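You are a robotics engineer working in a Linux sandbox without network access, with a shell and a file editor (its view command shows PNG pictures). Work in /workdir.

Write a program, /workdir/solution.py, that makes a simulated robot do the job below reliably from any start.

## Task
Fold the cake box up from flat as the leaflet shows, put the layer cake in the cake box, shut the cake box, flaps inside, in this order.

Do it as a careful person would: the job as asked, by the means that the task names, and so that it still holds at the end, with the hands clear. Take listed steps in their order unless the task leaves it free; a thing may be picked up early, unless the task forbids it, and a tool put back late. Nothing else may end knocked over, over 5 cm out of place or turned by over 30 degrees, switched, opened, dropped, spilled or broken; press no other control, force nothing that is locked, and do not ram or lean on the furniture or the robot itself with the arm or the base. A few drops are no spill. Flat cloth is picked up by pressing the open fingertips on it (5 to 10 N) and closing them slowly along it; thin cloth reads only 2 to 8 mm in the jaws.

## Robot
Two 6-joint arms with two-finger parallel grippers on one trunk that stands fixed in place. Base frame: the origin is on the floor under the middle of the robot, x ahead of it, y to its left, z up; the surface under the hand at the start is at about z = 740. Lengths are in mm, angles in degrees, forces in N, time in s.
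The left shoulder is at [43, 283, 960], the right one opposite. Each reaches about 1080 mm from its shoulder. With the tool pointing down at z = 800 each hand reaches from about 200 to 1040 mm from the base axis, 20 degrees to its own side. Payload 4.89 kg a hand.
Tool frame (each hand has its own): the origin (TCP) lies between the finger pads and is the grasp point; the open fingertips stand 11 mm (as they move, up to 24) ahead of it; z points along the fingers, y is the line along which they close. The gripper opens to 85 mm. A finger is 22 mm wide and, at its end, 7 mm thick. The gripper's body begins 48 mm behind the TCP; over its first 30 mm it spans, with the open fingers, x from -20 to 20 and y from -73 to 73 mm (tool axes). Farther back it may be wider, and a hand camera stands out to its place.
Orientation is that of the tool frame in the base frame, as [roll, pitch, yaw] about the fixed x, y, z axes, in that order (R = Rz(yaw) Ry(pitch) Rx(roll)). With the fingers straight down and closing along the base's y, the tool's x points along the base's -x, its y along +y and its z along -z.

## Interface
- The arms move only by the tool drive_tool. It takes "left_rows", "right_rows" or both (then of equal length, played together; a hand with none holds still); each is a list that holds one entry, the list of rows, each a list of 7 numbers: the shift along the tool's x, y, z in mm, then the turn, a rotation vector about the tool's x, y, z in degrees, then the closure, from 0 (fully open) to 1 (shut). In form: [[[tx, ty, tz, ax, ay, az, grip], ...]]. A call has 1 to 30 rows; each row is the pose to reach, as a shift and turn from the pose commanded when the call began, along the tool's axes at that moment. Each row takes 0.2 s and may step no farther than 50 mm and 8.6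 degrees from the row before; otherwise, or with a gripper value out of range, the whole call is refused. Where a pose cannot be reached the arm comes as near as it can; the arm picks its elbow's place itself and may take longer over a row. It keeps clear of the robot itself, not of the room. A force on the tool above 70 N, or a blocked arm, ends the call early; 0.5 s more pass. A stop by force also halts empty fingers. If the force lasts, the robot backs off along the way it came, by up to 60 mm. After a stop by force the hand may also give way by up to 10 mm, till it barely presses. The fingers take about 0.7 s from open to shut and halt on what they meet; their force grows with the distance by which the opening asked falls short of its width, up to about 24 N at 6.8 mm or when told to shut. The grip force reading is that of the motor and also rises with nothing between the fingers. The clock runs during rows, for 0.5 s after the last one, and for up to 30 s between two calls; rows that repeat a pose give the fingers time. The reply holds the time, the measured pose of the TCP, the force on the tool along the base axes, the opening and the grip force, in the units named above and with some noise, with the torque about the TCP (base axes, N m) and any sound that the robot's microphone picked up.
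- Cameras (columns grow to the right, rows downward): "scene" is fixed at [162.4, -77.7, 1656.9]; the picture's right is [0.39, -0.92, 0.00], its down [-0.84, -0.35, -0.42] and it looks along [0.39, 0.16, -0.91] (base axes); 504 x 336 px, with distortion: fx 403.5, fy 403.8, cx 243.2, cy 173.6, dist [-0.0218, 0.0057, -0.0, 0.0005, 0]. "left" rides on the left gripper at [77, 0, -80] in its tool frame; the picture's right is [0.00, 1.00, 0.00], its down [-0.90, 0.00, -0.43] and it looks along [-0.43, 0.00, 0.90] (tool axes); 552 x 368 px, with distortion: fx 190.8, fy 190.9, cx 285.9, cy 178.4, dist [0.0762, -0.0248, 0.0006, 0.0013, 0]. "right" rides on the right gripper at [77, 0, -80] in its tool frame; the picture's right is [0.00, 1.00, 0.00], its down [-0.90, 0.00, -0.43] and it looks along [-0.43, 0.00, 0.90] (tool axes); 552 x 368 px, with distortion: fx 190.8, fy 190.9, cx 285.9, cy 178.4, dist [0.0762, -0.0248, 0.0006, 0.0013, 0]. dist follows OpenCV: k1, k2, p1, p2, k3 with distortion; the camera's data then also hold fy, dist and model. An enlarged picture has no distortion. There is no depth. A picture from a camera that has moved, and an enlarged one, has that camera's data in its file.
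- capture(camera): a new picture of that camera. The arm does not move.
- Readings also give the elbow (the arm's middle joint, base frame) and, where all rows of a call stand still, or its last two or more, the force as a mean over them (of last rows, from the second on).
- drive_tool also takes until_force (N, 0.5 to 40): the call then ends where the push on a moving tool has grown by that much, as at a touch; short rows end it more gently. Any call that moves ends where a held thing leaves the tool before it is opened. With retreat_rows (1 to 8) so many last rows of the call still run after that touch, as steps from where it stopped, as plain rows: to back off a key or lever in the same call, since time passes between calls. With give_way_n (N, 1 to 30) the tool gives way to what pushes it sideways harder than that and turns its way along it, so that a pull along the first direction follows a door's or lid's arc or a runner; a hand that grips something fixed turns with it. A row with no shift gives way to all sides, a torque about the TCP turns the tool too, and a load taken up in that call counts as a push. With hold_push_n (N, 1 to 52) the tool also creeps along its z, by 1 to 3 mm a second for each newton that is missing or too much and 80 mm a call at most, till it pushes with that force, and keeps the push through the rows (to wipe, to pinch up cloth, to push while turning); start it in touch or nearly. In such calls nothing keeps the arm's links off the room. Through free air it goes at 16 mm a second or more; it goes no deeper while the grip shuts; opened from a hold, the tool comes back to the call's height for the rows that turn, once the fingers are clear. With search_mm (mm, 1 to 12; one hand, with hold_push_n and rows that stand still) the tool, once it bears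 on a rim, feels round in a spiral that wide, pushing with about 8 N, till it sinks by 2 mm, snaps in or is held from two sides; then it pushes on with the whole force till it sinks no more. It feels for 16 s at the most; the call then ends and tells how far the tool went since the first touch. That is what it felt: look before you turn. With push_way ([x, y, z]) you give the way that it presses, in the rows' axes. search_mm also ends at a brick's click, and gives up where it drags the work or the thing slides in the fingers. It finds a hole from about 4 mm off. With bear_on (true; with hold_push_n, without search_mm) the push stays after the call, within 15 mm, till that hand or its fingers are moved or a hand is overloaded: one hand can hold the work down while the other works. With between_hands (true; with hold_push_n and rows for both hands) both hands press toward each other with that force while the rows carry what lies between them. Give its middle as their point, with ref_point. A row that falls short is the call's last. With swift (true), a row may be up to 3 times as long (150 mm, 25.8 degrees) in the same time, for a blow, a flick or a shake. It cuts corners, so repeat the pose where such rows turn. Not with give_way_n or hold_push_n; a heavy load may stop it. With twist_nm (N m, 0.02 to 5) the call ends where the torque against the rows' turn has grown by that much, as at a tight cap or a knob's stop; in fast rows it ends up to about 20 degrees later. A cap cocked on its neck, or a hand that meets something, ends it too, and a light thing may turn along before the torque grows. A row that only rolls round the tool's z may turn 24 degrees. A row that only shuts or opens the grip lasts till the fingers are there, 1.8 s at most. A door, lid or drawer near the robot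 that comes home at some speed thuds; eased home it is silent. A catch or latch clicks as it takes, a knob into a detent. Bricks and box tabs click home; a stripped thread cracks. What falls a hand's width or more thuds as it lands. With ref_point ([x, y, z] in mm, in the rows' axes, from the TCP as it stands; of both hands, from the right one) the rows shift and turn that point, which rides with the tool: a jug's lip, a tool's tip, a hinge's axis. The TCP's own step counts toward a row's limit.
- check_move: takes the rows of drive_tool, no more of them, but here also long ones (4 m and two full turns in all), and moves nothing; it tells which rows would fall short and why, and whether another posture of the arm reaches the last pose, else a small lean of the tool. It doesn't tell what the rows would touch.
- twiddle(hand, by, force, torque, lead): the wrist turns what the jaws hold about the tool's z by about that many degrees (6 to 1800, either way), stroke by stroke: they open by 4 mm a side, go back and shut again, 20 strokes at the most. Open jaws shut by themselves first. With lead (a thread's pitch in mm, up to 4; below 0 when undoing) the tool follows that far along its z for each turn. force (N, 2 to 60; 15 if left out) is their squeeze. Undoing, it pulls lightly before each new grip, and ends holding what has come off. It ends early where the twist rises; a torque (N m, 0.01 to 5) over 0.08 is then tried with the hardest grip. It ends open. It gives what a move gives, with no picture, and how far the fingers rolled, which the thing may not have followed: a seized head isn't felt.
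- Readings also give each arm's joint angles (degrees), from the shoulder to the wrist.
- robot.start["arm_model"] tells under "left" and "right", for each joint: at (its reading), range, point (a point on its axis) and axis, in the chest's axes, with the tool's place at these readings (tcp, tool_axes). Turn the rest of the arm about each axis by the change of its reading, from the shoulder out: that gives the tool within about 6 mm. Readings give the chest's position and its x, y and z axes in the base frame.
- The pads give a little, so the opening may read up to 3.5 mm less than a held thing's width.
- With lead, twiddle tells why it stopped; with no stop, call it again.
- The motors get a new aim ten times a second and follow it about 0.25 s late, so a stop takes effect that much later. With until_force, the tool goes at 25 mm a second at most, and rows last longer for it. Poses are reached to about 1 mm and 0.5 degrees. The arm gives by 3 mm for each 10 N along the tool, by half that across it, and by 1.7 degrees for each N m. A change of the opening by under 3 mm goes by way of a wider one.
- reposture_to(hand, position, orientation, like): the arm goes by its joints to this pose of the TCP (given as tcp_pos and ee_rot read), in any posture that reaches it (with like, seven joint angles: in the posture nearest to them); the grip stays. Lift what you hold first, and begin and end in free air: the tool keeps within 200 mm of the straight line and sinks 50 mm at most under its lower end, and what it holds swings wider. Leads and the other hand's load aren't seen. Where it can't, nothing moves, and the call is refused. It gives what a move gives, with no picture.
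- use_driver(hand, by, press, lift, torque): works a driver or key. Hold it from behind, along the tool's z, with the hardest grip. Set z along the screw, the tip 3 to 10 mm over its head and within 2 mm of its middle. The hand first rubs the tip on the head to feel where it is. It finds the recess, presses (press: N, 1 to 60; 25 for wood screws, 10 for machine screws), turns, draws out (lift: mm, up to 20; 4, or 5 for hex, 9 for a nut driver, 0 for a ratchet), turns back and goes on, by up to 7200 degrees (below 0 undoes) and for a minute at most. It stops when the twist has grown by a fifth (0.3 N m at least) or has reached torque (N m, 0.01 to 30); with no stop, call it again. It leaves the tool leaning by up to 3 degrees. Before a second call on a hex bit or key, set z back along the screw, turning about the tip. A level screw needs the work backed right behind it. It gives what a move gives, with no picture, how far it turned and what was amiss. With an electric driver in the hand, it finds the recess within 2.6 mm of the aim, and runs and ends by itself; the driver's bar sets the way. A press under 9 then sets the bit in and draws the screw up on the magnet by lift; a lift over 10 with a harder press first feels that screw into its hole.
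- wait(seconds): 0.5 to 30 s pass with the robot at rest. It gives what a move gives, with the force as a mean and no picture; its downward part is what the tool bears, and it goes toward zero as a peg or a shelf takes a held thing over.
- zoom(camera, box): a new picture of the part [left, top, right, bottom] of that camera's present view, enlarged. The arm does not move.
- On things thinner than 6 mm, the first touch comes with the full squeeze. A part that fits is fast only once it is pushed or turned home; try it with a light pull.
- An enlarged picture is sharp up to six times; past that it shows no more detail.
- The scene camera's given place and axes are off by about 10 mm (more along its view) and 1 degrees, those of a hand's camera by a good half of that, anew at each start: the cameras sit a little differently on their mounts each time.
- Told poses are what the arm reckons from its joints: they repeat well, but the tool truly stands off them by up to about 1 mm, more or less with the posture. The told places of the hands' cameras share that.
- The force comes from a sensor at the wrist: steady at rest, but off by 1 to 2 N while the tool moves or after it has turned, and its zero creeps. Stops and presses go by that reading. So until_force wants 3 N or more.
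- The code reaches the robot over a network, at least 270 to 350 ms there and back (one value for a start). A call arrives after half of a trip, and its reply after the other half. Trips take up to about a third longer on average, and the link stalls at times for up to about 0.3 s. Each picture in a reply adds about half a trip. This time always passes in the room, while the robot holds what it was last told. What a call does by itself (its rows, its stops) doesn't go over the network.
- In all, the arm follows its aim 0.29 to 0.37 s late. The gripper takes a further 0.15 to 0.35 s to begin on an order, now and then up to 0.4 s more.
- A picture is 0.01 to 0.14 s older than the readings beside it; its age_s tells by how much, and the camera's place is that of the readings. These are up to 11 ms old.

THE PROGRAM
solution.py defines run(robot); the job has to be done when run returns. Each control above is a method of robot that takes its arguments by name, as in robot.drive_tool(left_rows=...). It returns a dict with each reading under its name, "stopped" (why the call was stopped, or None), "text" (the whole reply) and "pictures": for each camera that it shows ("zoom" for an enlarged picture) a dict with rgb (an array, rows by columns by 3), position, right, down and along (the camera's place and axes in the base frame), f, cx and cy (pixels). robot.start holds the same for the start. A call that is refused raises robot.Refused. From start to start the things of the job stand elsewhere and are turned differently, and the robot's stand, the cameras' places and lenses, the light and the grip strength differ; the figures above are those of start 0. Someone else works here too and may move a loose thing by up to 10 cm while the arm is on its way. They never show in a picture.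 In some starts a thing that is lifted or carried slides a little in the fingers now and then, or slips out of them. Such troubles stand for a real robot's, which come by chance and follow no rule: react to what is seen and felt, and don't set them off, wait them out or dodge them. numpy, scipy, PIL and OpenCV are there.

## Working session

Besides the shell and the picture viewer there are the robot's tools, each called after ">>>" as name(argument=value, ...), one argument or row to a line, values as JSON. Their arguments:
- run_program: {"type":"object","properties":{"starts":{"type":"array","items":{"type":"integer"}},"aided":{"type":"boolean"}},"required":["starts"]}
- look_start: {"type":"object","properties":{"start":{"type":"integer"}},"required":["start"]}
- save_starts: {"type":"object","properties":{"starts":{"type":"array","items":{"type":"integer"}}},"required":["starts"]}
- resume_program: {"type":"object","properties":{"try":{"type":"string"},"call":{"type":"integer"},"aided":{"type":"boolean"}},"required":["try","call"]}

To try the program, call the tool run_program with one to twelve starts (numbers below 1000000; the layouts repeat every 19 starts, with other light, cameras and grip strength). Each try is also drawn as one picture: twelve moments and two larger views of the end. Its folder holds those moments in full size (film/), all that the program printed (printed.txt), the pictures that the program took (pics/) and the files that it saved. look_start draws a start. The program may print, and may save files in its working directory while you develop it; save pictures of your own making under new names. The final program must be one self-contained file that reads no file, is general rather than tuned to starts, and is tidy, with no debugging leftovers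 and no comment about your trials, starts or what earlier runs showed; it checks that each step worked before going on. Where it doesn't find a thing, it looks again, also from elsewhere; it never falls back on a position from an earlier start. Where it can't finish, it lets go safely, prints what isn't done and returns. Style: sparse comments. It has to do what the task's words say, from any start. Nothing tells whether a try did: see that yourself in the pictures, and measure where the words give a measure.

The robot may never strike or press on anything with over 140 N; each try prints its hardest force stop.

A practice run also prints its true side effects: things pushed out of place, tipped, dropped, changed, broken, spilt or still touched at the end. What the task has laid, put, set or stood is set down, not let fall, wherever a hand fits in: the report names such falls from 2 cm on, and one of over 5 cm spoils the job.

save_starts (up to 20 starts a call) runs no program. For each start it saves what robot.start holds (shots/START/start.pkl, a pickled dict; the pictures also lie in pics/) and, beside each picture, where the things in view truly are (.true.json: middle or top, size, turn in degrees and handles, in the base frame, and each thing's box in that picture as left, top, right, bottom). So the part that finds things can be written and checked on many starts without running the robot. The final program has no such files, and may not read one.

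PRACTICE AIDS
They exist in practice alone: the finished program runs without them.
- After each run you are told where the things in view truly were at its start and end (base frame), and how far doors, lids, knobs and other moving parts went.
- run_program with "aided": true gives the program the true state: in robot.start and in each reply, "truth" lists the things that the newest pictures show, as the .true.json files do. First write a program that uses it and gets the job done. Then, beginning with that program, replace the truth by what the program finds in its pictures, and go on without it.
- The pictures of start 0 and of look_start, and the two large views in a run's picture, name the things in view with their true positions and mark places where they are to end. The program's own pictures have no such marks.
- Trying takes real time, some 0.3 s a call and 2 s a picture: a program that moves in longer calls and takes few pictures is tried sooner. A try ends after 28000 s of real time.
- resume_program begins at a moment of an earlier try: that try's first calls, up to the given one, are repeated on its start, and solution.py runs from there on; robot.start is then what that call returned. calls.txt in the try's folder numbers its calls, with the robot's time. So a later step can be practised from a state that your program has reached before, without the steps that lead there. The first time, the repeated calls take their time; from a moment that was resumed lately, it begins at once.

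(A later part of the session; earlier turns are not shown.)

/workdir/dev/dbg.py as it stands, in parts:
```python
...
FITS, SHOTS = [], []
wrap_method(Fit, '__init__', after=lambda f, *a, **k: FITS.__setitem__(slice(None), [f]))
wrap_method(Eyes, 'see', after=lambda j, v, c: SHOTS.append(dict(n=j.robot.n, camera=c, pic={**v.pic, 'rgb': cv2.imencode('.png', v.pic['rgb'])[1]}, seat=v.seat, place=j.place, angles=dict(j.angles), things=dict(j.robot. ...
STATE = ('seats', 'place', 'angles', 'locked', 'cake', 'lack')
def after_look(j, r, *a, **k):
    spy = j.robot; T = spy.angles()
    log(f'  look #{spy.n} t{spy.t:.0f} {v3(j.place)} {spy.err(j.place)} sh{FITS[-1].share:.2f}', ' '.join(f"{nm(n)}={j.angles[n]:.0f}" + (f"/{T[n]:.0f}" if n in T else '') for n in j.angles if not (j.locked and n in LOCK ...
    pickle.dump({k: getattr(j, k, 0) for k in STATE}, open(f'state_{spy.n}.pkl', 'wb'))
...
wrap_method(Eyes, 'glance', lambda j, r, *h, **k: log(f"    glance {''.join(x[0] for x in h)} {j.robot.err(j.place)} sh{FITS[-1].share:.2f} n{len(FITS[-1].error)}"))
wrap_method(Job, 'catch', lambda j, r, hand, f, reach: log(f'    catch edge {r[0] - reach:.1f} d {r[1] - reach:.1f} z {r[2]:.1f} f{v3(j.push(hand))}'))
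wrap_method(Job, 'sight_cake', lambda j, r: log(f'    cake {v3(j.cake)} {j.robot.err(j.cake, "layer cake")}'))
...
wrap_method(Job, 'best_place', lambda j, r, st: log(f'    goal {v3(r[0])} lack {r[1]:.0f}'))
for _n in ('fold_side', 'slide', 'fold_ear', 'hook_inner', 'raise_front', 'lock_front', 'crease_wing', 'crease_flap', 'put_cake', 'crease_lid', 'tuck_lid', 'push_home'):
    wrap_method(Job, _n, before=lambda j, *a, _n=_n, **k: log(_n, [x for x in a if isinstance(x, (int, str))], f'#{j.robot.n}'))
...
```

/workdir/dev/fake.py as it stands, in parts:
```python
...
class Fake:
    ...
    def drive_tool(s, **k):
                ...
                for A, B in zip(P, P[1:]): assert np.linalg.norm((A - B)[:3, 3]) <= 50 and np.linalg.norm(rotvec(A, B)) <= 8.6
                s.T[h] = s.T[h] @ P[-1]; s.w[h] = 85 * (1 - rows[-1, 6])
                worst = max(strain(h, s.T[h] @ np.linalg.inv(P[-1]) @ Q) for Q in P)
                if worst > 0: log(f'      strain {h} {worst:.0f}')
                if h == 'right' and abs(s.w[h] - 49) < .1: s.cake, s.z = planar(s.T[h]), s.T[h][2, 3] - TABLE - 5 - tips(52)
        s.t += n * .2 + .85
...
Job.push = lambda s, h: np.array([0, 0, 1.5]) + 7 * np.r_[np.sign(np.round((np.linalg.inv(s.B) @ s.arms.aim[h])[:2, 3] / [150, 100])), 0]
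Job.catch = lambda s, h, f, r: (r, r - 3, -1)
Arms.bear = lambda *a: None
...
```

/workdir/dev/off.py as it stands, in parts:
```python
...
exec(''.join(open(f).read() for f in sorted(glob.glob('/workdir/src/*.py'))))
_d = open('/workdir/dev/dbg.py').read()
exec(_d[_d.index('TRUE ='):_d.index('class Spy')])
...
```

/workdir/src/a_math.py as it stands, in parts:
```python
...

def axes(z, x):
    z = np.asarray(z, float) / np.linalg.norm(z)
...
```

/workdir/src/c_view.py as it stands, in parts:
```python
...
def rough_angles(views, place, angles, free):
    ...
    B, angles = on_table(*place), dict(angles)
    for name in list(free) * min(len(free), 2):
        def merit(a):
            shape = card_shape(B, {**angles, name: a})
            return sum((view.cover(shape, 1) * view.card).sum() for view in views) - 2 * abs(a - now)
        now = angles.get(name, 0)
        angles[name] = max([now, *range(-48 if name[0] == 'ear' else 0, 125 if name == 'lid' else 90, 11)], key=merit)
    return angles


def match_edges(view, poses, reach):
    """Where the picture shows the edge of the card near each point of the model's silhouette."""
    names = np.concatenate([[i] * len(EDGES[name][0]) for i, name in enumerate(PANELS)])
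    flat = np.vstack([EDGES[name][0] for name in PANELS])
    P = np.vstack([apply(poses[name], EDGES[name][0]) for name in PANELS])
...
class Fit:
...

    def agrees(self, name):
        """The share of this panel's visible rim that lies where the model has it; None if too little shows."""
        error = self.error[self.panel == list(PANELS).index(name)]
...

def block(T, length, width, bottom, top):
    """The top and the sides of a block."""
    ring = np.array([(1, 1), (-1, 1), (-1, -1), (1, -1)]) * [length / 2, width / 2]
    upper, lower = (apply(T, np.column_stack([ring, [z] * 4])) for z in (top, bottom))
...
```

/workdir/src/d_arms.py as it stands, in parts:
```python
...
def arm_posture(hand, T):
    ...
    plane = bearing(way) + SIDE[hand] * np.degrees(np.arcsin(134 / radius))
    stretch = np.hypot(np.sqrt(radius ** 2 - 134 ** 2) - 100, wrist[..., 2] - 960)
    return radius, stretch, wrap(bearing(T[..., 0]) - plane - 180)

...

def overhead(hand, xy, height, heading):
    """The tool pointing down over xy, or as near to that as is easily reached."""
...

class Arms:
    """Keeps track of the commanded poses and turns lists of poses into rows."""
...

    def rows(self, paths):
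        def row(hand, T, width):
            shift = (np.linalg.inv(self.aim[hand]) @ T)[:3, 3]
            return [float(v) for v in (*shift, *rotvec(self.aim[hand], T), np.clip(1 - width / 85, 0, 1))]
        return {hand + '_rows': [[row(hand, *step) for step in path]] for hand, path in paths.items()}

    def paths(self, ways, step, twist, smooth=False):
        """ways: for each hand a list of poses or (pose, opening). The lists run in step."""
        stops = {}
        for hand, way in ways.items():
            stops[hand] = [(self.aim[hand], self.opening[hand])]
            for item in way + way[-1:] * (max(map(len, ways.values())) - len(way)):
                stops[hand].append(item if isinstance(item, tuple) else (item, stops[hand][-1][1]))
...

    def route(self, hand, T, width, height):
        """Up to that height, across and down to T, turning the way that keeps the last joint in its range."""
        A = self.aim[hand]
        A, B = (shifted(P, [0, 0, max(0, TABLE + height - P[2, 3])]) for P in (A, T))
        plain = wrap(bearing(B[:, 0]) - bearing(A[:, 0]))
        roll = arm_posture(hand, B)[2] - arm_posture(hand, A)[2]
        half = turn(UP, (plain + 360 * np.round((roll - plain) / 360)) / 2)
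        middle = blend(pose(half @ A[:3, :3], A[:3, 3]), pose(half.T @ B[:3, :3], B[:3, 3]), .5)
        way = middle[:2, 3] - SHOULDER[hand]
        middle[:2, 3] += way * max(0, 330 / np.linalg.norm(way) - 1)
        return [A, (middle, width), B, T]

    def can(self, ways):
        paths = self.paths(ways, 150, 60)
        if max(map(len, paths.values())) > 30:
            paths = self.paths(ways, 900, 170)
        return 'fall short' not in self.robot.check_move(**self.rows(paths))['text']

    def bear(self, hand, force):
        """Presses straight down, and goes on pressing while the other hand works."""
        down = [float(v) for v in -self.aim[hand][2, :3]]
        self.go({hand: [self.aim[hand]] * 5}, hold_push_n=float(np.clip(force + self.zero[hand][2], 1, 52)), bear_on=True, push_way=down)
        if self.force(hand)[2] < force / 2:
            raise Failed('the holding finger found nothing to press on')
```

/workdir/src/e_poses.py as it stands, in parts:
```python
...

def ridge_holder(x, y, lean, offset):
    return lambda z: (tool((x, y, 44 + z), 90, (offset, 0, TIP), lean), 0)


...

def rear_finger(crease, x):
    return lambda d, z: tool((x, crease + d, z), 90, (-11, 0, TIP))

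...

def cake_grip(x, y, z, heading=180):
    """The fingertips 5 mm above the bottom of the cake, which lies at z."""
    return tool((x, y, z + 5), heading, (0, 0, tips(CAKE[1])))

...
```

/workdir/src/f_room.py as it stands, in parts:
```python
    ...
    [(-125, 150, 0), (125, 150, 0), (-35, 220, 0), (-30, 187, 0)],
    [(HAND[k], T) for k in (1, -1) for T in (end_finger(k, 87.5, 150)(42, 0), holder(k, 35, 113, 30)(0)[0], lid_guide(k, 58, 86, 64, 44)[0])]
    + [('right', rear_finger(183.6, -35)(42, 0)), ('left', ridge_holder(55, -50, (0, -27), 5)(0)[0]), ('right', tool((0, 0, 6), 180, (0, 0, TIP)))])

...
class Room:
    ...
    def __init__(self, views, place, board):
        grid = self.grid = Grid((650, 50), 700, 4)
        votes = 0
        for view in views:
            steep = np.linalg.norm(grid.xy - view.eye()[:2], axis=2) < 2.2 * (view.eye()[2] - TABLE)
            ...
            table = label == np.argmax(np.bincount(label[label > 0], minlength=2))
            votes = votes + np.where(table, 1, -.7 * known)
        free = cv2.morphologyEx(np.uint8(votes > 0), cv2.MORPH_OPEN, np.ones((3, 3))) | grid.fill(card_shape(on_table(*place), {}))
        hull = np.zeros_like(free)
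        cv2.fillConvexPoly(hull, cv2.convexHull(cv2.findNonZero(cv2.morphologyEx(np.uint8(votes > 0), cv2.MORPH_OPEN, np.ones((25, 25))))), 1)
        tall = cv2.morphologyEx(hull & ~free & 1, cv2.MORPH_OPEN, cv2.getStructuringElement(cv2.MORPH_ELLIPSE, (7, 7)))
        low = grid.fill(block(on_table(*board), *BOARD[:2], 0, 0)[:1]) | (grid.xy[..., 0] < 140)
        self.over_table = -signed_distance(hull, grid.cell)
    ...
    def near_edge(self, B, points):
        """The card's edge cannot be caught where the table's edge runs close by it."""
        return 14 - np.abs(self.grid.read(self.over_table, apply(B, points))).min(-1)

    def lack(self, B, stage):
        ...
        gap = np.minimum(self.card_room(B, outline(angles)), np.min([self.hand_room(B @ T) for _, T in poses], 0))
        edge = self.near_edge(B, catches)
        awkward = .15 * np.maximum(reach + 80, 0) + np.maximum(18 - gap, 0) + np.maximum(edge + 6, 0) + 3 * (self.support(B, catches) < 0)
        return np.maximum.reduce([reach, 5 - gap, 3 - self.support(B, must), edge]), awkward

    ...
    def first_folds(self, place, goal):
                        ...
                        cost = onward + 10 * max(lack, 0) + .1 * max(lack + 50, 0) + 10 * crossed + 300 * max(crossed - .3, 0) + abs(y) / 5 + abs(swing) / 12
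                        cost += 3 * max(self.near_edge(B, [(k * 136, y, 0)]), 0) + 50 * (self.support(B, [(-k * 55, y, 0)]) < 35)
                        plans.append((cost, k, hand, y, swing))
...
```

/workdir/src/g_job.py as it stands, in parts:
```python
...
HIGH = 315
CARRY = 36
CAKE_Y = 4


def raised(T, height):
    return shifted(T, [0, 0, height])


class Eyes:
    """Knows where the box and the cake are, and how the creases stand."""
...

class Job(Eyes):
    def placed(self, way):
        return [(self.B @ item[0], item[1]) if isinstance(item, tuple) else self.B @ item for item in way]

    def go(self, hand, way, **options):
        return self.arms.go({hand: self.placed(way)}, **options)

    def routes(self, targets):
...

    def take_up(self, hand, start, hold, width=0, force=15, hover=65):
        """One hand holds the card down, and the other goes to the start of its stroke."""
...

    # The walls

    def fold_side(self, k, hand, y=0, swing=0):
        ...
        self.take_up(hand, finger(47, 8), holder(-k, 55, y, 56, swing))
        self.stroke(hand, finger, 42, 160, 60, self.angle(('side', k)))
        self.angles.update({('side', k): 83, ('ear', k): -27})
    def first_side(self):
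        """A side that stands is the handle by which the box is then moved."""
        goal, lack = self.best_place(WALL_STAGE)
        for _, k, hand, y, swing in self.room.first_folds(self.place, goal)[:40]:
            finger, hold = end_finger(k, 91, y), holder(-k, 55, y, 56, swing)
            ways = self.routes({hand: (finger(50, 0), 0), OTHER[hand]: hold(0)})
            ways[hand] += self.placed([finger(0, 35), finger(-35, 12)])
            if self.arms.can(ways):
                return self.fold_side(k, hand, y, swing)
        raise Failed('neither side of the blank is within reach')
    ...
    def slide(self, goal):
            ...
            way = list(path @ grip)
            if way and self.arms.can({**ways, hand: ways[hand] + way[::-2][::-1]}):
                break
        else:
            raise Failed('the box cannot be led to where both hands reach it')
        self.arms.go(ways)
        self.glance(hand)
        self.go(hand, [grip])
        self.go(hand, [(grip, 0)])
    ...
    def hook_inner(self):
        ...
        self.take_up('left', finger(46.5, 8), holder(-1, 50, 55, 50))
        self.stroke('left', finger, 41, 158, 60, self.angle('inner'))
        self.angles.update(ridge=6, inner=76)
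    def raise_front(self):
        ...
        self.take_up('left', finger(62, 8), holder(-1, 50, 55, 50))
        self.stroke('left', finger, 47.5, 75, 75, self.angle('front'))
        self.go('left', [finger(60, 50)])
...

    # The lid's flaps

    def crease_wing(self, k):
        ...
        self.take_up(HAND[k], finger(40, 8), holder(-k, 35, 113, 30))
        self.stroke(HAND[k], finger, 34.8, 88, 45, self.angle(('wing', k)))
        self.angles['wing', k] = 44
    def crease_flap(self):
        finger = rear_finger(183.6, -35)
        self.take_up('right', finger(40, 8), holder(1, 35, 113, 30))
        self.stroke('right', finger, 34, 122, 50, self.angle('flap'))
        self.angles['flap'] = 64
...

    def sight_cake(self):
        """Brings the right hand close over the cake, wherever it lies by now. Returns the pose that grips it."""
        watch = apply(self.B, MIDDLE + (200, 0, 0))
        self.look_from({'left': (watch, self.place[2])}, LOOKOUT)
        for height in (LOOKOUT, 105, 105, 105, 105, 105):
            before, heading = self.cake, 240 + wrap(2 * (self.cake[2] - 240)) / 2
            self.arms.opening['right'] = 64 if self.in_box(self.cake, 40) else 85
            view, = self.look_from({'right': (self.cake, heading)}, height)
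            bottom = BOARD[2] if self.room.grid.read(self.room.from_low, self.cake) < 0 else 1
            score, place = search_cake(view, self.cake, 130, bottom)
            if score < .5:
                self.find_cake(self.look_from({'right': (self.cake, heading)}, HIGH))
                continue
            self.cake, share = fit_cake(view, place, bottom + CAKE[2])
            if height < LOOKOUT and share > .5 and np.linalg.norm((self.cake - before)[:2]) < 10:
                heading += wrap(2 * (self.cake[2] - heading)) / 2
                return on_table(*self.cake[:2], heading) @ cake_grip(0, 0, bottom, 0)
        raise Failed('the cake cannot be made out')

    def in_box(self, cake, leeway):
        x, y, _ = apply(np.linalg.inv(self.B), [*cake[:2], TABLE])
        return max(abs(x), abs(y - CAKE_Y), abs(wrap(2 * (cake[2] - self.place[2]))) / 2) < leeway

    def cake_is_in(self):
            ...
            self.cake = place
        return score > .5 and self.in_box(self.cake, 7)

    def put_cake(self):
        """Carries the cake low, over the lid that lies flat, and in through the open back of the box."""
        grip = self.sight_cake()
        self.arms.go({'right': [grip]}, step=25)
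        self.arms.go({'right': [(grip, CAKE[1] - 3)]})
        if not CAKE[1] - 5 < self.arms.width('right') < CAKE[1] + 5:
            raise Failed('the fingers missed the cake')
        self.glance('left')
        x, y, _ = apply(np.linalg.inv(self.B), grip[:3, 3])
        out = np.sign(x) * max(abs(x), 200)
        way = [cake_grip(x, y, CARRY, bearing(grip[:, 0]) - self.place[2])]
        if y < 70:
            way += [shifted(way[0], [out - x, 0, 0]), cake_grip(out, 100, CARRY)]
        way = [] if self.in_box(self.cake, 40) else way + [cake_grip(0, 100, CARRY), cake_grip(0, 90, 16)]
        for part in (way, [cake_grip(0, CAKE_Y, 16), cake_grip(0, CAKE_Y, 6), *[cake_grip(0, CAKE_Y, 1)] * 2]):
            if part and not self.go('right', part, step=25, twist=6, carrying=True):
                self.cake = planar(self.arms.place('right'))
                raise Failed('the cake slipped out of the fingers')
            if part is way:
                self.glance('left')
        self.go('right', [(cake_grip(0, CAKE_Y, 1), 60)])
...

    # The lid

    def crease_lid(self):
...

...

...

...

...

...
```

View /workdir/pics/m.png

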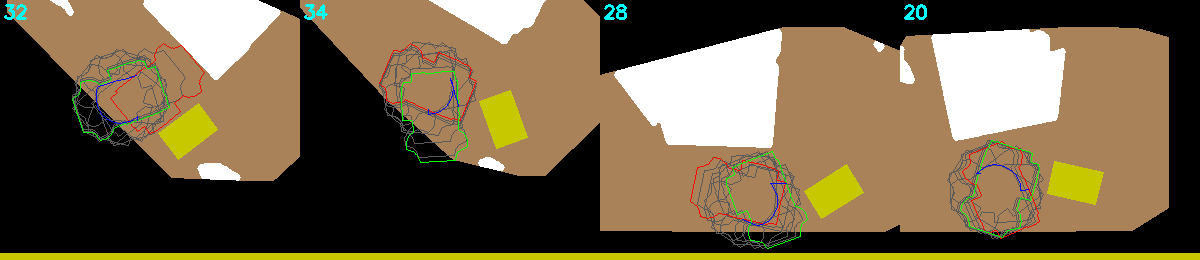

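```bash
cd /workdir; cp -r src dev/src_047; python3 - <<'E'
import re
def sub(path, old, new, count=1):
    s=open(path).read(); assert old in s, (path, old[:60]); open(path,'w').write(s.replace(old,new,count))
d='src/d_arms.py'
sub(d,'''    stretch = np.hypot(np.sqrt(radius ** 2 - 134 ** 2) - 100, wrist[..., 2] - 960)
''','''    tilt = np.arctan2(T[..., 0, 2] * cosd(plane) + T[..., 1, 2] * sind(plane), -T[..., 2, 2])
    stretch = np.hypot(np.sqrt(radius ** 2 - 134 ** 2) - 100 * np.cos(tilt), wrist[..., 2] - 960 - 100 * np.sin(tilt))
''')
s=open(d).read()
a=s.index('def overhead'); b=s.index('class Arms')
s=s[:a]+'''def within_reach(hand, T):
    """T, drawn toward the shoulder or away from it as far as the arm needs."""
    for _ in range(3):
        radius, stretch, _ = arm_posture(hand, T)
        way = (apply(T, [0, 0, -242])[:2] - SHOULDER[hand]) / radius
        T = shifted(T, [*way * (max(310 - radius, 0) - max(stretch - 805, 0)), 0])
    return T


def overhead(hand, xy, height, heading):
    """The tool pointing down over xy, or as near to that as is easily reached."""
    return within_reach(hand, pose(axes(-UP, [cosd(heading), sind(heading), 0]), [max(xy[0], 270), xy[1], TABLE + height]))


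'''+s[b:]
a=s.index('    def rows('); b=s.index('    def paths(')
s=s[:a]+'''    def rows(self, paths):
        rows = {}
        for hand, path in paths.items():
            rows[hand + '_rows'], last = [[]], np.zeros(3)
            for T, width in path:
                v = rotvec(self.aim[hand], T)
                last = min(v, v - 360 * v / (np.linalg.norm(v) + 1e-9), key=lambda v: np.linalg.norm(v - last)) if v.any() else v
                shift = (np.linalg.inv(self.aim[hand]) @ T)[:3, 3]
                rows[hand + '_rows'][0].append([float(x) for x in (*shift, *last, np.clip(1 - width / 85, 0, 1))])
        return rows

'''+s[b:]
a=s.index('    def route('); b=s.index('    def bear(')
s=s[:a]+'''    def route(self, hand, T, width, height):
        """Up to that height, across and down to T, turning the way that keeps the last joint in its range."""
        now, level = self.aim[hand], max(TABLE + height, self.aim[hand][2, 3], T[2, 3])
        A, B = (within_reach(hand, raised(P, level - P[2, 3])) for P in (now, T))
        plain = wrap(bearing(B[:, 0]) - bearing(A[:, 0]))
        roll = arm_posture(hand, B)[2] - arm_posture(hand, A)[2]
        half = turn(UP, (plain + 360 * np.round((roll - plain) / 360)) / 2)
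        middle = blend(pose(half @ A[:3, :3], A[:3, 3]), pose(half.T @ B[:3, :3], B[:3, 3]), .5)
        return [raised(now, np.clip(TABLE + 110 - now[2, 3], 0, 70)), A, (within_reach(hand, middle), width), B, T]

    def can(self, ways):
        paths = self.paths(ways, 150, 60)
        if max(map(len, paths.values())) > 30:
            paths = self.paths(ways, 900, 170)
        return 'fall short' not in self.robot.check_move(**self.rows(paths))['text']

    def clear_ways(self, routes):
        """The routes run together if they can, else one after the other; None if neither works."""
        for late in (None, *routes):
            ways = {hand: [self.aim[hand]] * len(routes[OTHER[hand]]) + way if hand == late else way for hand, way in routes.items()}
            if self.can(ways):
                return ways

    def travel(self, routes):
        ways = self.clear_ways(routes)
        if not ways:
            raise OutOfReach('the hands cannot get there')
        self.go(ways)

'''+s[b:]
open(d,'w').write(s)
sub('src/a_math.py','def axes(z, x):','''def raised(T, height):
    return shifted(T, [0, 0, height])


def axes(z, x):''')
sub('src/g_job.py','''def raised(T, height):
    return shifted(T, [0, 0, height])


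''','')
sub('src/e_poses.py','''def rear_finger(crease, x):
    return lambda d, z: tool((x, crease + d, z), 90, (-11, 0, TIP))''','''def rear_finger(crease, x, lean=0):
    return lambda d, z: tool((x, crease + d, z), 90, (-11, 0, TIP), (lean, 0))''')
sub('src/e_poses.py','''def ridge_holder(x, y, lean, offset):
    return lambda z: (tool((x, y, 44 + z), 90, (offset, 0, TIP), lean), 0)
''','''def ridge_holder(z):
    """The shut fingers on the front wall, leaning away from the lid."""
    return tool((55, -50, 44 + z), 90, (5, 0, TIP), (0, -27)), 0


def lid_holder(z):
    """One fingertip on the front wall, and one as a ceiling for the lid to slide under."""
    return holder(1, 42, -19, 50)(44 + z)
''')
sub('src/e_poses.py','''def cake_grip(x, y, z, heading=180):
    """The fingertips 5 mm above the bottom of the cake, which lies at z."""
    return tool((x, y, z + 5), heading, (0, 0, tips(CAKE[1])))''','''def cake_grip(x, y, z, heading=180):
    return tool((x, y, z), heading, (0, 0, tips(CAKE[1])))''')
f='src/f_room.py'
sub(f,"('left', ridge_holder(55, -50, (0, -27), 5)(0)[0])","('left', ridge_holder(0)[0])")
sub(f,"lid_guide(k, 58, 86, 64, 44)[0]","lid_guide(k, 52, 96, 48, 44)[0]")
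sub(f,"        votes = 0\n","        votes, denied = 0, False\n")
sub(f,"            votes = votes + np.where(table, 1, -.7 * known)\n","            votes, denied = votes + np.where(table, 1, -.7 * known), denied | (known & ~table)\n")
sub(f,'''        cv2.fillConvexPoly(hull, cv2.convexHull(cv2.findNonZero(cv2.morphologyEx(np.uint8(votes > 0), cv2.MORPH_OPEN, np.ones((25, 25))))), 1)
''','''        broad = cv2.morphologyEx(np.uint8(votes > 0), cv2.MORPH_OPEN, cv2.getStructuringElement(cv2.MORPH_ELLIPSE, (21, 21)))
        cv2.fillConvexPoly(hull, cv2.convexHull(cv2.findNonZero(cv2.morphologyEx(broad * ~denied, cv2.MORPH_OPEN, np.ones((3, 3))))), 1)
''')
sub(f,"(grid.xy[..., 0] < 140)","(grid.xy[..., 0] < 165)")
sub(f,'''        """The card's edge cannot be caught where the table's edge runs close by it."""
        return 14 - np.abs(self.grid.read(self.over_table, apply(B, points))).min(-1)''','''        """The card's edge is harder to catch where the table's edge runs close by it."""
        return np.maximum(20 - np.abs(self.grid.read(self.over_table, apply(B, points))).min(-1), 0)''')
sub(f,'''        edge = self.near_edge(B, catches)
        awkward = .15 * np.maximum(reach + 80, 0) + np.maximum(18 - gap, 0) + np.maximum(edge + 6, 0) + 3 * (self.support(B, catches) < 0)
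        return np.maximum.reduce([reach, 5 - gap, 3 - self.support(B, must), edge]), awkward''','''        awkward = .15 * np.maximum(reach + 80, 0) + np.maximum(18 - gap, 0) + self.near_edge(B, catches) / 3 + 3 * (self.support(B, catches) < 0)
        return np.maximum.reduce([reach, 5 - gap, 3 - self.support(B, must)]), awkward''')
sub(f,"cost += 3 * max(self.near_edge(B, [(k * 136, y, 0)]), 0) +","cost += self.near_edge(B, [(k * 136, y, 0)]) / 2 +")
E
cat > /tmp/v2.py <<'E'
exec(open('/workdir/dev/off.py').read())
ims=[]
for f in ('047_start18','047_start0','047_start9','047_start13','047_start15','047_start1'):
    S=shots(f); st=pickle.load(open(f'/workdir/runs/{f}/state_9.pkl','rb'))
    V=[view(S[n],st['seats'][S[n]['camera']]) for n in (2,3,5,6,8,9)]
    r=Room(V,st['place'],np.array([*S[9]['things']['cake board']['centre'][:2],S[9]['things']['cake board']['yaw']]))
    c=cv2.findContours(np.uint8(r.over_table>0),0,1)[0][0][:,0]*4+r.grid.origin
    P=np.column_stack([c,np.full(len(c),TABLE)])
    print(f, [ (y, float(r.grid.xy[0,np.argmax(r.over_table[int(r.grid.cells([0,y])[1])]>0),0])) for y in (-200,0,150,300)])
    v=V[0]; im=np.ascontiguousarray(v.pic['rgb'][:,:,::-1])
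    for u in v.project(P): cv2.circle(im,(int(u[0]),int(u[1])),0,(0,255,0),-1)
    ims.append(im[:300,40:500])
sheet(ims,3)
E
python3 /tmp/v2.py
```

```text
047_start18 [(-200, 318.0), (0, 310.0), (150, 298.0), (300, 306.0)]
047_start0 [(-200, 314.0), (0, 282.0), (150, 278.0), (300, 278.0)]
047_start9 [(-200, 246.0), (0, 230.0), (150, 230.0), (300, 230.0)]
047_start13 [(-200, 286.0), (0, 450.0), (150, 598.0), (300, 742.0)]
047_start15 [(-200, 342.0), (0, 450.0), (150, 594.0), (300, 734.0)]
047_start1 [(-200, 234.0), (0, 222.0), (150, 218.0), (300, 214.0)]
```

View /workdir/pics/m.png

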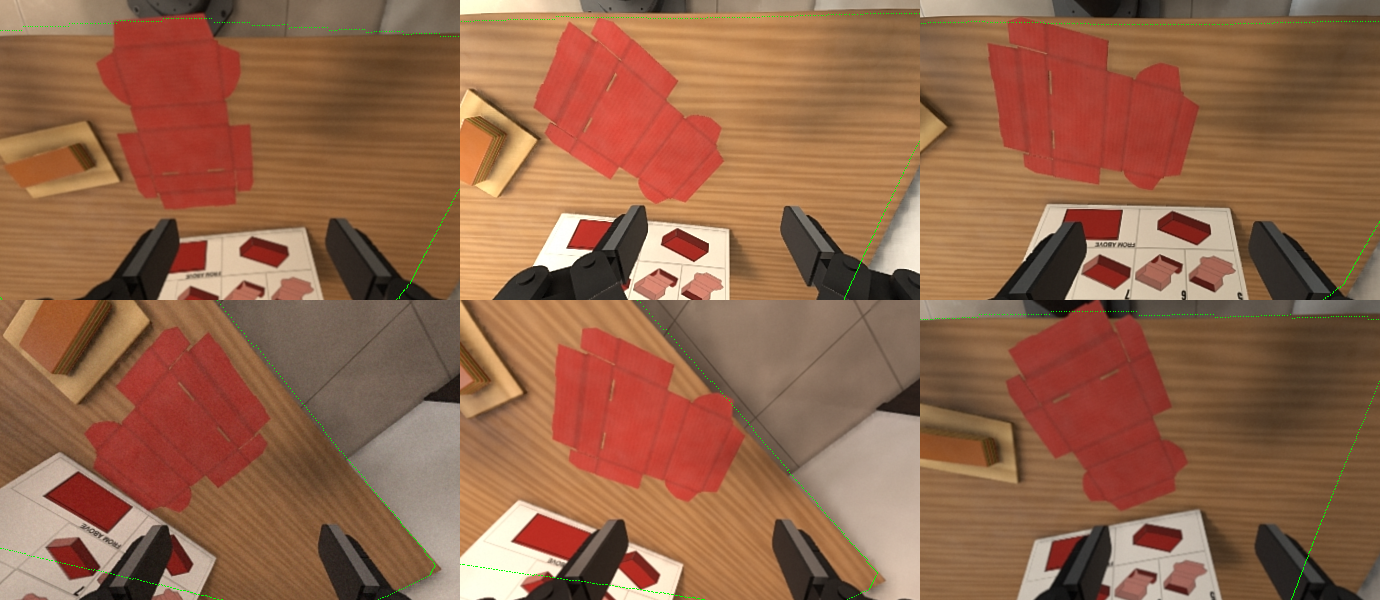

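```bash
cd /workdir; python3 - <<'E'
def sub(path, old, new, count=1):
    s=open(path).read(); assert old in s, (path, old[:60]); open(path,'w').write(s.replace(old,new,count))
def between(path, a, b, new):
    s=open(path).read(); i=s.index(a); j=s.index(b,i) if b else len(s); open(path,'w').write(s[:i]+new+s[j:])
f='src/f_room.py'
sub(f,'''        votes, denied = 0, False
''','''        card = grid.fill(card_shape(on_table(*place), {}))
        votes, denied = 0, cv2.dilate(card, np.ones((5, 5))) > 0
''')
sub(f,"np.ones((3, 3))) | grid.fill(card_shape(on_table(*place), {}))","np.ones((3, 3))) | card")
v='src/c_view.py'
between(v,"    for name in list(free) * min","def match_edges",'''    for name in list(free) * min(len(free), 2):
        def merit(change):
            shape = card_shape(B, {**angles, **change})
            return sum((view.cover(shape, 1) * view.card).sum() for view in views) - 2 * abs(change[name] - now)
        now = angles.get(name, 0)
        changes = [{name: a} for a in (now, *range(-48 if name[0] == 'ear' else 0, 135 if name == 'lid' else 90, 11))]
        if name == 'back':
            changes += [{**change, 'lid': angles.get('lid', 0) + now - change[name]} for change in changes]
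        angles.update(max(changes, key=merit))
    return angles


''')
between(v,"\n    def agrees","\n\ndef block","")
g='src/g_job.py'
sub(g,"CARRY = 36\n","GRIP = 16\nCARRY = 34\n")
sub(g,'''class Job(Eyes):
''','''class Job(Eyes):
    def __init__(self, robot):
        super().__init__(robot)
        self.doing, self.lack = 'finding the things', 0
        self.floor = dict.fromkeys(HANDS, -.4)

''')
between(g,"    def take_up(","    # The walls",'''    def take_up(self, hand, start, hold, width=0, hover=65):
        """One hand holds the card down, and the other goes to the start of its stroke."""
        self.arms.travel(self.routes({OTHER[hand]: hold(hover), hand: (raised(start, hover), width)}))
        self.glance(*HANDS)
        self.go(OTHER[hand], [hold(5)])
        self.arms.settle(OTHER[hand])
        self.arms.bear(OTHER[hand], 25)
        self.glance(hand)
        self.go(hand, [start])
        self.arms.settle(hand)

    def feel_table(self, hand, finger, d):
        """The height at which the fingertip just bears on the table, or would if the table reached so far."""
        for z in self.floor[hand] - np.array([.3, 1.3, 2.3]):
            self.go(hand, [finger(d, z)] * 3)
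            if self.push(hand)[2] > 1.2:
                self.floor[hand] = z + .3 * (self.push(hand)[2] - 1.5)
                return self.floor[hand]
        self.go(hand, [finger(d, self.floor[hand] + .5)] * 2)
        return self.floor[hand] + .5

    def catch(self, hand, finger, reach, force):
        """Slides the fingertip along the table till it bears on the card's edge.
        Returns by how much the edge lay farther out than expected, and the distance and height aimed at."""
        out, z, d = (finger(1, 0) - finger(0, 0))[:3, 3], self.feel_table(hand, finger, reach + 5), reach - 2.2
        for _ in range(7):
            self.go(hand, [finger(d, z)] * 3, step=4)
            push = self.push(hand) @ out
            if push > force:
                edge = (np.linalg.inv(self.B) @ self.arms.place(hand) - finger(0, 0))[:3, 3] @ out
                return np.clip(edge - reach + .5, -5, 2), d, z
            d -= np.clip(.3 * (force + 1.5 - push), .8, 2.2)
        raise Failed("the finger did not catch the card's edge")

    def stroke(self, hand, finger, reach, force, top, back, now):
        """Lifts a panel by its edge, leads it round its crease to top, and eases it back."""
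        off, d, z = self.catch(hand, finger, reach, force) if now < 12 else (0, reach - 3, 1)

        def arc(a):
            if a > 90:
                return finger(off + (reach - 7) * cosd(a) + .8 * sind(a), (reach - 7) * sind(a) - .8 * cosd(a) + z + 1.2)
            late = np.interp(a, [45, 90], [0, 1])
            radius = (d - off) * (1 - late) + reach * late
            return finger(off + radius * cosd(a) + .8 * sind(a) * late, radius * sind(a) - 7 * late + z + .4)
        self.go(hand, [arc(a) for a in (3, 7, 13, 22, 33, *np.linspace(45, top, int((top - 46) / 15) + 2), top, top)])
        self.go(hand, [arc(a) for a in np.linspace(top, back, 5)[1:]])

''')
sub(g,"finger, 42, 160, 60,","finger, 42, 7, 160, 60,")
sub(g,"finger, 41, 158, 60,","finger, 41, 9.5, 158, 60,")
sub(g,"finger, 47.5, 75, 75,","finger, 47.5, 8, 75, 75,")
sub(g,"finger, 34.8, 88, 45,","finger, 34.8, 7, 88, 45,")
sub(g,"finger, 34, 122, 50,","finger, 34, 10.5, 130, 50,")
sub(g,"finger = rear_finger(183.6, -35)\n        self.take_up('right', finger(40, 8), holder(1, 35, 113, 30))","finger = rear_finger(183.6, -30)\n        self.take_up('right', finger(40, 8), holder(1, 30, 113, 30))")
sub(g,'''            ways = self.routes({hand: (finger(50, 0), 0), OTHER[hand]: hold(0)})
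            ways[hand] += self.placed([finger(0, 35), finger(-35, 12)])
            if self.arms.can(ways):
''','''            ways = self.routes({OTHER[hand]: hold(0), hand: (finger(50, 0), 0)})
            ways[hand] += self.placed([finger(0, 35), finger(-35, 12)])
            if self.arms.clear_ways(ways):
''')
sub(g,"self.room.first_folds(self.place, goal)[:40]","self.room.first_folds(self.place, goal)")
sub(g,"        goal, lack = self.best_place(WALL_STAGE)\n        for _, k","        goal, _ = self.best_place(WALL_STAGE)\n        for _, k")
sub(g,'''            if way and self.arms.can({**ways, hand: ways[hand] + way[::-2][::-1]}):
                break''','''            if way and self.arms.clear_ways({**ways, hand: ways[hand] + way[::-2][::-1]}):
                break''')
sub(g,'''        self.arms.go(ways)
        self.glance(hand)
        self.go(hand, [grip])''','''        self.arms.travel(ways)
        self.glance(hand)
        self.go(hand, [grip])''')
between(g,"    def sight_cake(","    def in_box(",'''    def sight_cake(self):
        """Brings the right hand close over the cake, wherever it lies by now. Returns the pose that grips it, and how high it lies."""
        self.look_from({'left': (apply(self.B, MIDDLE + (175, 0, 0)), self.place[2])}, LOOKOUT)
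        for height in (LOOKOUT, 105, 105, 105, 105, 105):
            before, heading = self.cake, 240 + wrap(2 * (self.cake[2] - 240)) / 2
            self.arms.opening['right'] = 64 if self.in_box(self.cake, 40) else 85
            view, = self.look_from({'right': (self.cake, heading)}, height)
            bottom = np.interp(self.room.grid.read(self.room.from_low, self.cake), [-15, 25], [BOARD[2], 1])
            score, place = search_cake(view, self.cake, 130, bottom)
            if score < .5:
                self.find_cake(self.look_from({'right': (self.cake, heading)}, HIGH))
                continue
            self.cake, share = fit_cake(view, place, bottom + CAKE[2])
            if height < LOOKOUT and share > .4 and np.linalg.norm((self.cake - before)[:2]) < 10:
                heading += wrap(2 * (self.cake[2] - heading)) / 2
                return on_table(*self.cake[:2], heading) @ cake_grip(0, 0, GRIP, 0), bottom
        raise Failed('the cake cannot be made out')

''')
between(g,"    def put_cake(","    # The lid\n",'''    def put_cake(self):
        grip, bottom = self.sight_cake()
        self.arms.go({'right': [grip]}, step=25)
        self.arms.go({'right': [(grip, CAKE[1] - 3)]})
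        try:
            if self.arms.width('right') < CAKE[1] - 2.6:
                raise Failed('the fingers missed the cake')
            self.carry_cake(np.linalg.inv(self.B) @ grip, GRIP - bottom)
        finally:
            self.set_cake_down()

    def carry_cake(self, grip, rise):
        """Carries the cake low, over the lid that lies flat, and in through the open back of the box. rise: the fingertips over its bottom."""
        x, y, heading = planar(grip)
        out = np.sign(x) * max(abs(x), 200)
        to_lid = [(x, y, CARRY, heading)] + [(out, y, CARRY, heading), (out, 100, CARRY, 180)] * int(y < 70) + [(0, 100, CARRY, 180), (0, 90, 15, 180)]
        for way in [to_lid, [(0, CAKE_Y, 15, 180)]][int(self.in_box(self.cake, 40)):]:
            self.glance('left')
            if not self.go('right', [cake_grip(x, y, z + rise, heading) for x, y, z, heading in way], step=25, twist=6, carrying=True):
                self.arms.opening['right'] = 85
                raise Failed('the cake slipped out of the fingers')

    def set_cake_down(self):
        if self.arms.opening['right'] < CAKE[1]:
            self.arms.resync('right')
            T = self.arms.aim['right']
            self.arms.go({'right': [raised(T, TABLE + 3 + tips(CAKE[1]) - T[2, 3])]}, step=2, until_force=4, carrying=True)
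        self.cake = planar(self.arms.place('right'))
        self.arms.go({'right': [(self.arms.aim['right'], max(self.arms.width('right'), CAKE[1]) + 9)]})

''')
between(g,"    def crease_lid(","    # The order",'''    def crease_lid(self):
        """Stands the back wall up and bends the lid over it, so that both creases give from then on."""
        finger = rear_finger(49.6, -30)
        self.take_up('right', finger(162, 8), ridge_holder)
        self.go('right', [finger(142.4, 8)], step=10)
        off, d, z = self.catch('right', finger, 134.8, 7) if self.angle('back') < 8 else (0, 128, 1)
        off = min(off, 0)

        def arc(a):
            radius = np.interp(a, [10, 45], [d - off, 133.8])
            return finger(off + radius * cosd(a) + np.interp(a, [45, 90], [0, .8]), radius * sind(a) + .4 + z - np.interp(a, [60, 90], [0, 7]))

        def over(lid):
            y, height = lid_point(92, lid, 83, -.8)
            return finger(y + off - 49.6, height)
        self.go('right', [arc(a) for a in (1, 2.5, 5, 9, 14, 20, 27, 34, 42, 50, 58, 66, 78, 90)])
        self.go('right', [over(lid) for lid in (8, 18, 28, 38, 48, 54, 60, 60, 60)], step=12)
        self.go('right', [over(44), over(28), over(0), arc(70), finger(110, 110)])
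        self.angles.update({'back': 38, 'lid': 35, **dict.fromkeys(WINGS, 36)})

    def guide(self, way, step):
        self.arms.go({HAND[k]: self.placed([lid_guide(k, *stop) for stop in way]) for k in (1, -1)}, step=step)

    def tuck_lid(self):
        """Lowers the lid with its wings pressed in. The fingers keep the back wall leaning, so that the flap comes down behind the front wall."""
        y, z = lid_point(self.angle('back'), self.angle('lid'), 92, 0)
        starts = {HAND[k]: lid_guide(k, 56, 44, 70, 69, .6, -75) for k in (1, -1)}
        self.arms.travel(self.routes({hand: (shifted(T, [0, max(y - 110, 0), 0]), width) for hand, (T, width) in starts.items()}))
        self.glance(*HANDS)
        self.arms.settle(*HANDS)
        self.guide([(56, 44, 68, 69, .6)] * 2, 15)
        self.guide([(56, 44, 68, 60, .8), (56, 44, 68, 52, .95), *[(56, 44, 68, 44)] * 2], 8)
        self.guide([(55, 59, 62, 44), (54, 74, 55.5, 44), (53, 87, 50.5, 44), (52, 95, 47.5, 44)], 8)
        self.guide([(52, 95, 47.5, 57)] * 2, 4)
        self.guide([(52, 106, 48, 58), *[(52, 118, 48, 58)] * 3], 4)
        self.guide([(52, 118, 48, 58, 1, -15)], 4)
        self.angles.update({'back': 52, 'lid': 116, **dict.fromkeys(WINGS, 88)})

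    def push_home(self):
        """Pushes the back wall upright while the other hand holds the box and keeps the lid down."""
        finger = rear_finger(49.6, -8, -15)
        edge = lambda a, slack=0: finger(42 * cosd(a) + .8 + slack, 42 * sind(a) - 10)
        now = min(self.angle('back') - 10, 70)
        self.take_up('right', edge(now, 6), lid_holder)
        self.go('right', [edge(a) for a in np.linspace(now, 88, 8)] + [edge(88)], step=4)
        for slack in (-1.5, -3, -4.5, -6):
            if self.push('right')[1] > 12:
                break
            self.go('right', [edge(88, slack)] * 3)
        self.go('right', [edge(88, 4), edge(88, 18)], step=5)
        self.angles.update(back=88, lid=92, flap=90)

    def lid_slope(self):
        return 180 - self.angle('back') - self.angle('lid')

    def tucked(self):
        flap_tip = apply(folded(np.eye(4), self.angles)['flap'], [0, 217.6, 0])
        return self.lid_slope() < 22 and min(map(self.angle, WINGS)) > 75 and flap_tip[1] > -49

    def shut_box(self):
        lid = ['back', 'lid', 'flap', *WINGS]
        self.achieve('creasing the lid', lambda: self.angle('back') > 22 and self.angle('lid') > 16, self.crease_lid, lid[:2])
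        self.achieve('tucking the flaps in', self.tucked, self.tuck_lid, lid)
        self.achieve('pushing the lid home', lambda: self.tucked() and self.angle('back') > 84 and self.lid_slope() < 6, self.push_home, lid)

''')
between(g,"    def achieve(","    def fold_box(",'''    def achieve(self, what, done, action, creases=(), stage=None):
        """Acts and looks till the step is seen to be done."""
        self.doing = what
        for _ in range(5):
            if done():
                return
            try:
                if stage and self.room.lack(self.B, stage)[0] > max(self.lack, 0) + 5:
                    self.settle_at(stage)
                action()
            except Failed as trouble:
                print(f'{what}: {trouble}')
                self.let_go()
            self.look(creases)
        if not done():
            raise Failed('it did not work in five attempts')

    def settle_at(self, stage):
        goal, self.lack = self.best_place(stage)
        for attempt in range(4):
            self.slide(goal)
            self.look()
            arrived = np.abs(self.place - goal)[:2].max() < 6 and abs(wrap(self.place - goal)[2]) < 3
            if arrived or attempt and self.room.lack(self.B, stage)[0] < max(self.lack, 0) + 3:
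                return
        raise Failed('the box did not get to where both hands reach it')

    def let_go(self):
        """Opens the fingers a little, where they are."""
        for hand in HANDS:
            self.arms.resync(hand)
        with suppress(Failed):
            self.arms.go({hand: [(self.arms.aim[hand], min(self.arms.width(hand) + 8, 85))] for hand in HANDS})

    def withdraw(self):
        with suppress(Failed):
            self.arms.go({hand: self.arms.route(hand, self.arms.aim[hand], self.arms.opening[hand], HIGH)[:2] for hand in HANDS})

''')
sub(g,"        self.lack = 0\n        self.achieve('folding up a side'","        self.achieve('folding up a side'")
between(g,"def run(robot):",None,'''def run(robot):
    job = Job(robot)
    try:
        job.survey()
        job.fold_box()
        job.achieve('putting the cake in', job.cake_is_in, job.put_cake, stage=LID_STAGE)
        job.shut_box()
        print('The box is folded up and shut, with the cake in it.')
    except (Failed, robot.Refused) as trouble:
        print(f'Not done: {job.doing} and what comes after it ({trouble}).')
        job.let_go()
    job.withdraw()
''')
sub(g,"return score > .5 and self.in_box(self.cake, 7)","return score > .5 and self.in_box(self.cake, 8)")
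sub(g,"return max(abs(x), abs(y - CAKE_Y),","return max(abs(x) / 1.7, abs(y - CAKE_Y),")
b='dev/dbg.py'
sub(b,"after=lambda f, *a, **k: FITS.__setitem__(slice(None), [f]))","after=lambda f, *a, **k: FITS.__setitem__(slice(None), FITS[-6:] + [f]))")
sub(b,"{spy.err(j.place)} sh{FITS[-1].share:.2f}', ' '.join","{spy.err(j.place)} sh{max([f.share for f in FITS if f.place is j.place] + [0]):.2f}', ' '.join")
sub(b,"lambda j, r, hand, f, reach: log(f'    catch edge {r[0] - reach:.1f}","lambda j, r, hand, f, reach, force: log(f'    catch off {r[0]:.1f}")
sub(b,"STATE = ('seats', 'place', 'angles', 'locked', 'cake', 'lack')","STATE = ('seats', 'place', 'angles', 'locked', 'cake', 'lack', 'floor')")
sub(b,"for _n in ('fold_side'",'''def after_go(j, r, hand, way, **k):
    if j.doing == 'pushing the lid home': log(f"    go {hand} tip{v3(apply(np.linalg.inv(j.B) @ j.arms.place(hand), [0, 0, TIP]))} l{v3(j.push('left'))} r{v3(j.push('right'))} {j.robot.err(j.place)}", true_angles(j.robot, ('back', 'lid', 'flap', *WINGS)))
wrap_method(Job, 'go', after_go)
wrap_method(Job, 'set_cake_down', before=lambda j: log(f"    set down: width {j.arms.width('right'):.1f} grip {j.arms.state['right_gripper_force']:.1f}"), after=lambda j, r: log(f"    down at {j.arms.place('right')[2, 3] - TABLE - tips(52):.1f}", j.robot.things['layer cake'].get('foot_top_z') if j.robot.things else ''))
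for _n in ('fold_side\'''')
E
cat > dev/r.py <<'E'
def resume(spy):
    j = restored(spy, '047_start1', 306) if spy.start['time_s'] > 500 else restored(spy, '047_start0', 229)
    j.shut_box()
    j.withdraw(); spy.wait(seconds=20); j.look(['back', 'lid'])
E
sed -i 's/Job.catch = lambda s, h, f, r: (r, r - 3, -1)/Job.catch = lambda s, h, f, r, force: (0, r - 3, -1)/; s/s.T\[h\]\[2, 3\] - TABLE - 5 - tips(52)/max(1, s.T[h][2, 3] - TABLE - 4 - tips(52))/; s/r.update({h + .\_tcp_pos./r.update({h + "_gripper_force": 0, h + "_tcp_pos"/' dev/fake.py
sed -i 's/s.w\[h\] = 85 \* (1 - rows\[-1, 6\])/s.w[h] = 85 * (1 - rows[-1, 6])/' dev/fake.py
dev/build.sh dbg.py; python3 dev/fake.py 19 | grep -v glance | tail -50 | cut -c1-170; grep -n "^227\|^304" runs/047_start0/calls.txt runs/047_start1/calls.txt
```

```text
  look #82 t125 [550.8 114.2 88.9] err[110.2 45.8 128.9] sh1.00 s+=77/-0 e+=76 s-=77/-0 e-=75/-0 ridge=6/-0 inner=76/-0
raise_front [] #82
  look #95 t144 [550.8 114.1 88.9] err[110.2 45.7 128.9] sh1.00 s+=73/-0 e+=76 s-=73/-0 e-=75/-0 ridge=6/-0 inner=74/-0 front=36/-0
lock_front [] #95
  look #120 t179 [550.8 114.3 88.9] err[110.2 45.8 128.9] sh1.00 s+=90/-0 e+=90 s-=89/-0 e-=90/-0 ridge=92/-0 inner=87/-0 front=89/-0
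crease_wing [1] #120
  look #132 t194 [550.9 114.2 88.9] err[110.3 45.8 128.9] sh1.00 s+=89/-0 s-=89/-0 e-=90/-0 ridge=92/-0 inner=87/-0 front=89/-0 w+=44/0
crease_wing [-1] #132
  look #144 t209 [551.1 114.2 88.9] err[110.4 45.9 128.9] sh1.00 s+=89/-0 s-=89/-0 e-=90/-0 ridge=92/-0 inner=87/-0 front=89/-0 w+=44/0 w-=44/0
crease_flap [] #144
  look #156 t228 [551.2 114.3 89.0] err[110.4 46.0 129.0] sh1.00 s+=89/-0 s-=89/-0 e-=90/-0 ridge=92/-0 inner=87/-0 front=89/-0 w+=44/0 w-=44/0 flap=63/0
    cake in False err[-0.0 0.0 -0.2] [-249.2 49.6 0.0]
put_cake [] #156
    cake [497.3 -134.2 137.9] err[0.4 0.1 -0.1]
    set down: width 49.0 grip 0.0
    down at 3.0 [752.0, 782.0]
PRINT putting the cake in: the fingers missed the cake
  look #170 t249 [551.3 114.3 89.0] err[110.5 46.1 129.0] sh1.00 s+=89/-0 s-=89/-0 e-=90/-0 ridge=92/-0 inner=87/-0 front=89/-0 w+=44/0 w-=45/0 flap=63/0
    cake in False err[0.4 0.1 -0.1] [-249.5 49.4 0.0]
put_cake [] #170
    cake [504.2 -141.9 137.8] err[10.7 -1.0 -0.2]
    set down: width 49.0 grip 0.0
    down at 3.0 [752.0, 782.0]
PRINT putting the cake in: the fingers missed the cake
  look #184 t269 [551.5 114.3 89.0] err[110.6 46.2 129.0] sh1.00 s+=89/-0 s-=89/-0 e-=90/-0 ridge=92/-0 inner=87/-0 front=89/-0 w+=44/0 w-=45/0 flap=63/0
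    cake in False err[10.7 -1.0 -0.2] [-257.0 42.6 0.0]
put_cake [] #184
    cake [505.9 -144.7 137.6] err[13.8 -2.0 -0.4]
    set down: width 49.0 grip 0.0
    down at 3.0 [752.0, 782.0]
PRINT putting the cake in: the fingers missed the cake
  look #198 t290 [551.6 114.3 89.0] err[110.8 46.3 129.0] sh1.00 s+=89/-0 s-=89/-0 e-=90/-0 ridge=92/-0 inner=87/-0 front=89/-0 w+=44/0 w-=45/0 flap=62/0
    cake in False err[13.8 -2.0 -0.4] [-259.8 41.0 0.0]
put_cake [] #198
    cake [508.1 -146.8 139.0] err[16.8 -2.1 1.0]
    set down: width 49.0 grip 0.0
    down at 3.0 [752.0, 782.0]
PRINT putting the cake in: the fingers missed the cake
  look #212 t311 [551.7 114.3 89.0] err[110.9 46.4 129.0] sh1.00 s+=89/-0 s-=89/-0 e-=90/-0 ridge=92/-0 inner=87/-0 front=89/-0 w+=44/0 w-=45/0 flap=62/0
    cake in False err[16.8 -2.1 1.0] [-261.8 38.9 0.0]
put_cake [] #212
    cake [516.8 -152.9 139.1] err[27.4 -0.8 1.1]
    set down: width 49.0 grip 0.0
    down at 3.0 [752.0, 782.0]
PRINT putting the cake in: the fingers missed the cake
  look #226 t331 [551.9 114.3 89.0] err[111.0 46.5 129.0] sh1.00 s+=89/-0 s-=89/-0 e-=90/-0 ridge=92/-0 inner=87/-0 front=89/-0 w+=44/0 w-=45/0 flap=61/0
    cake in False err[27.4 -0.8 1.1] [-267.7 30.2 0.0]
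PRINT Not done: putting the cake in and what comes after it (it did not work in five attempts).
end #228 t335 
 9.438210725784302
runs/047_start0/calls.txt:227:227 406.4 s drive_tool
runs/047_start0/calls.txt:304:304 560.2 s drive_tool
runs/047_start1/calls.txt:227:227 425.5 s capture
runs/047_start1/calls.txt:304:304 564.3 s drive_tool
```

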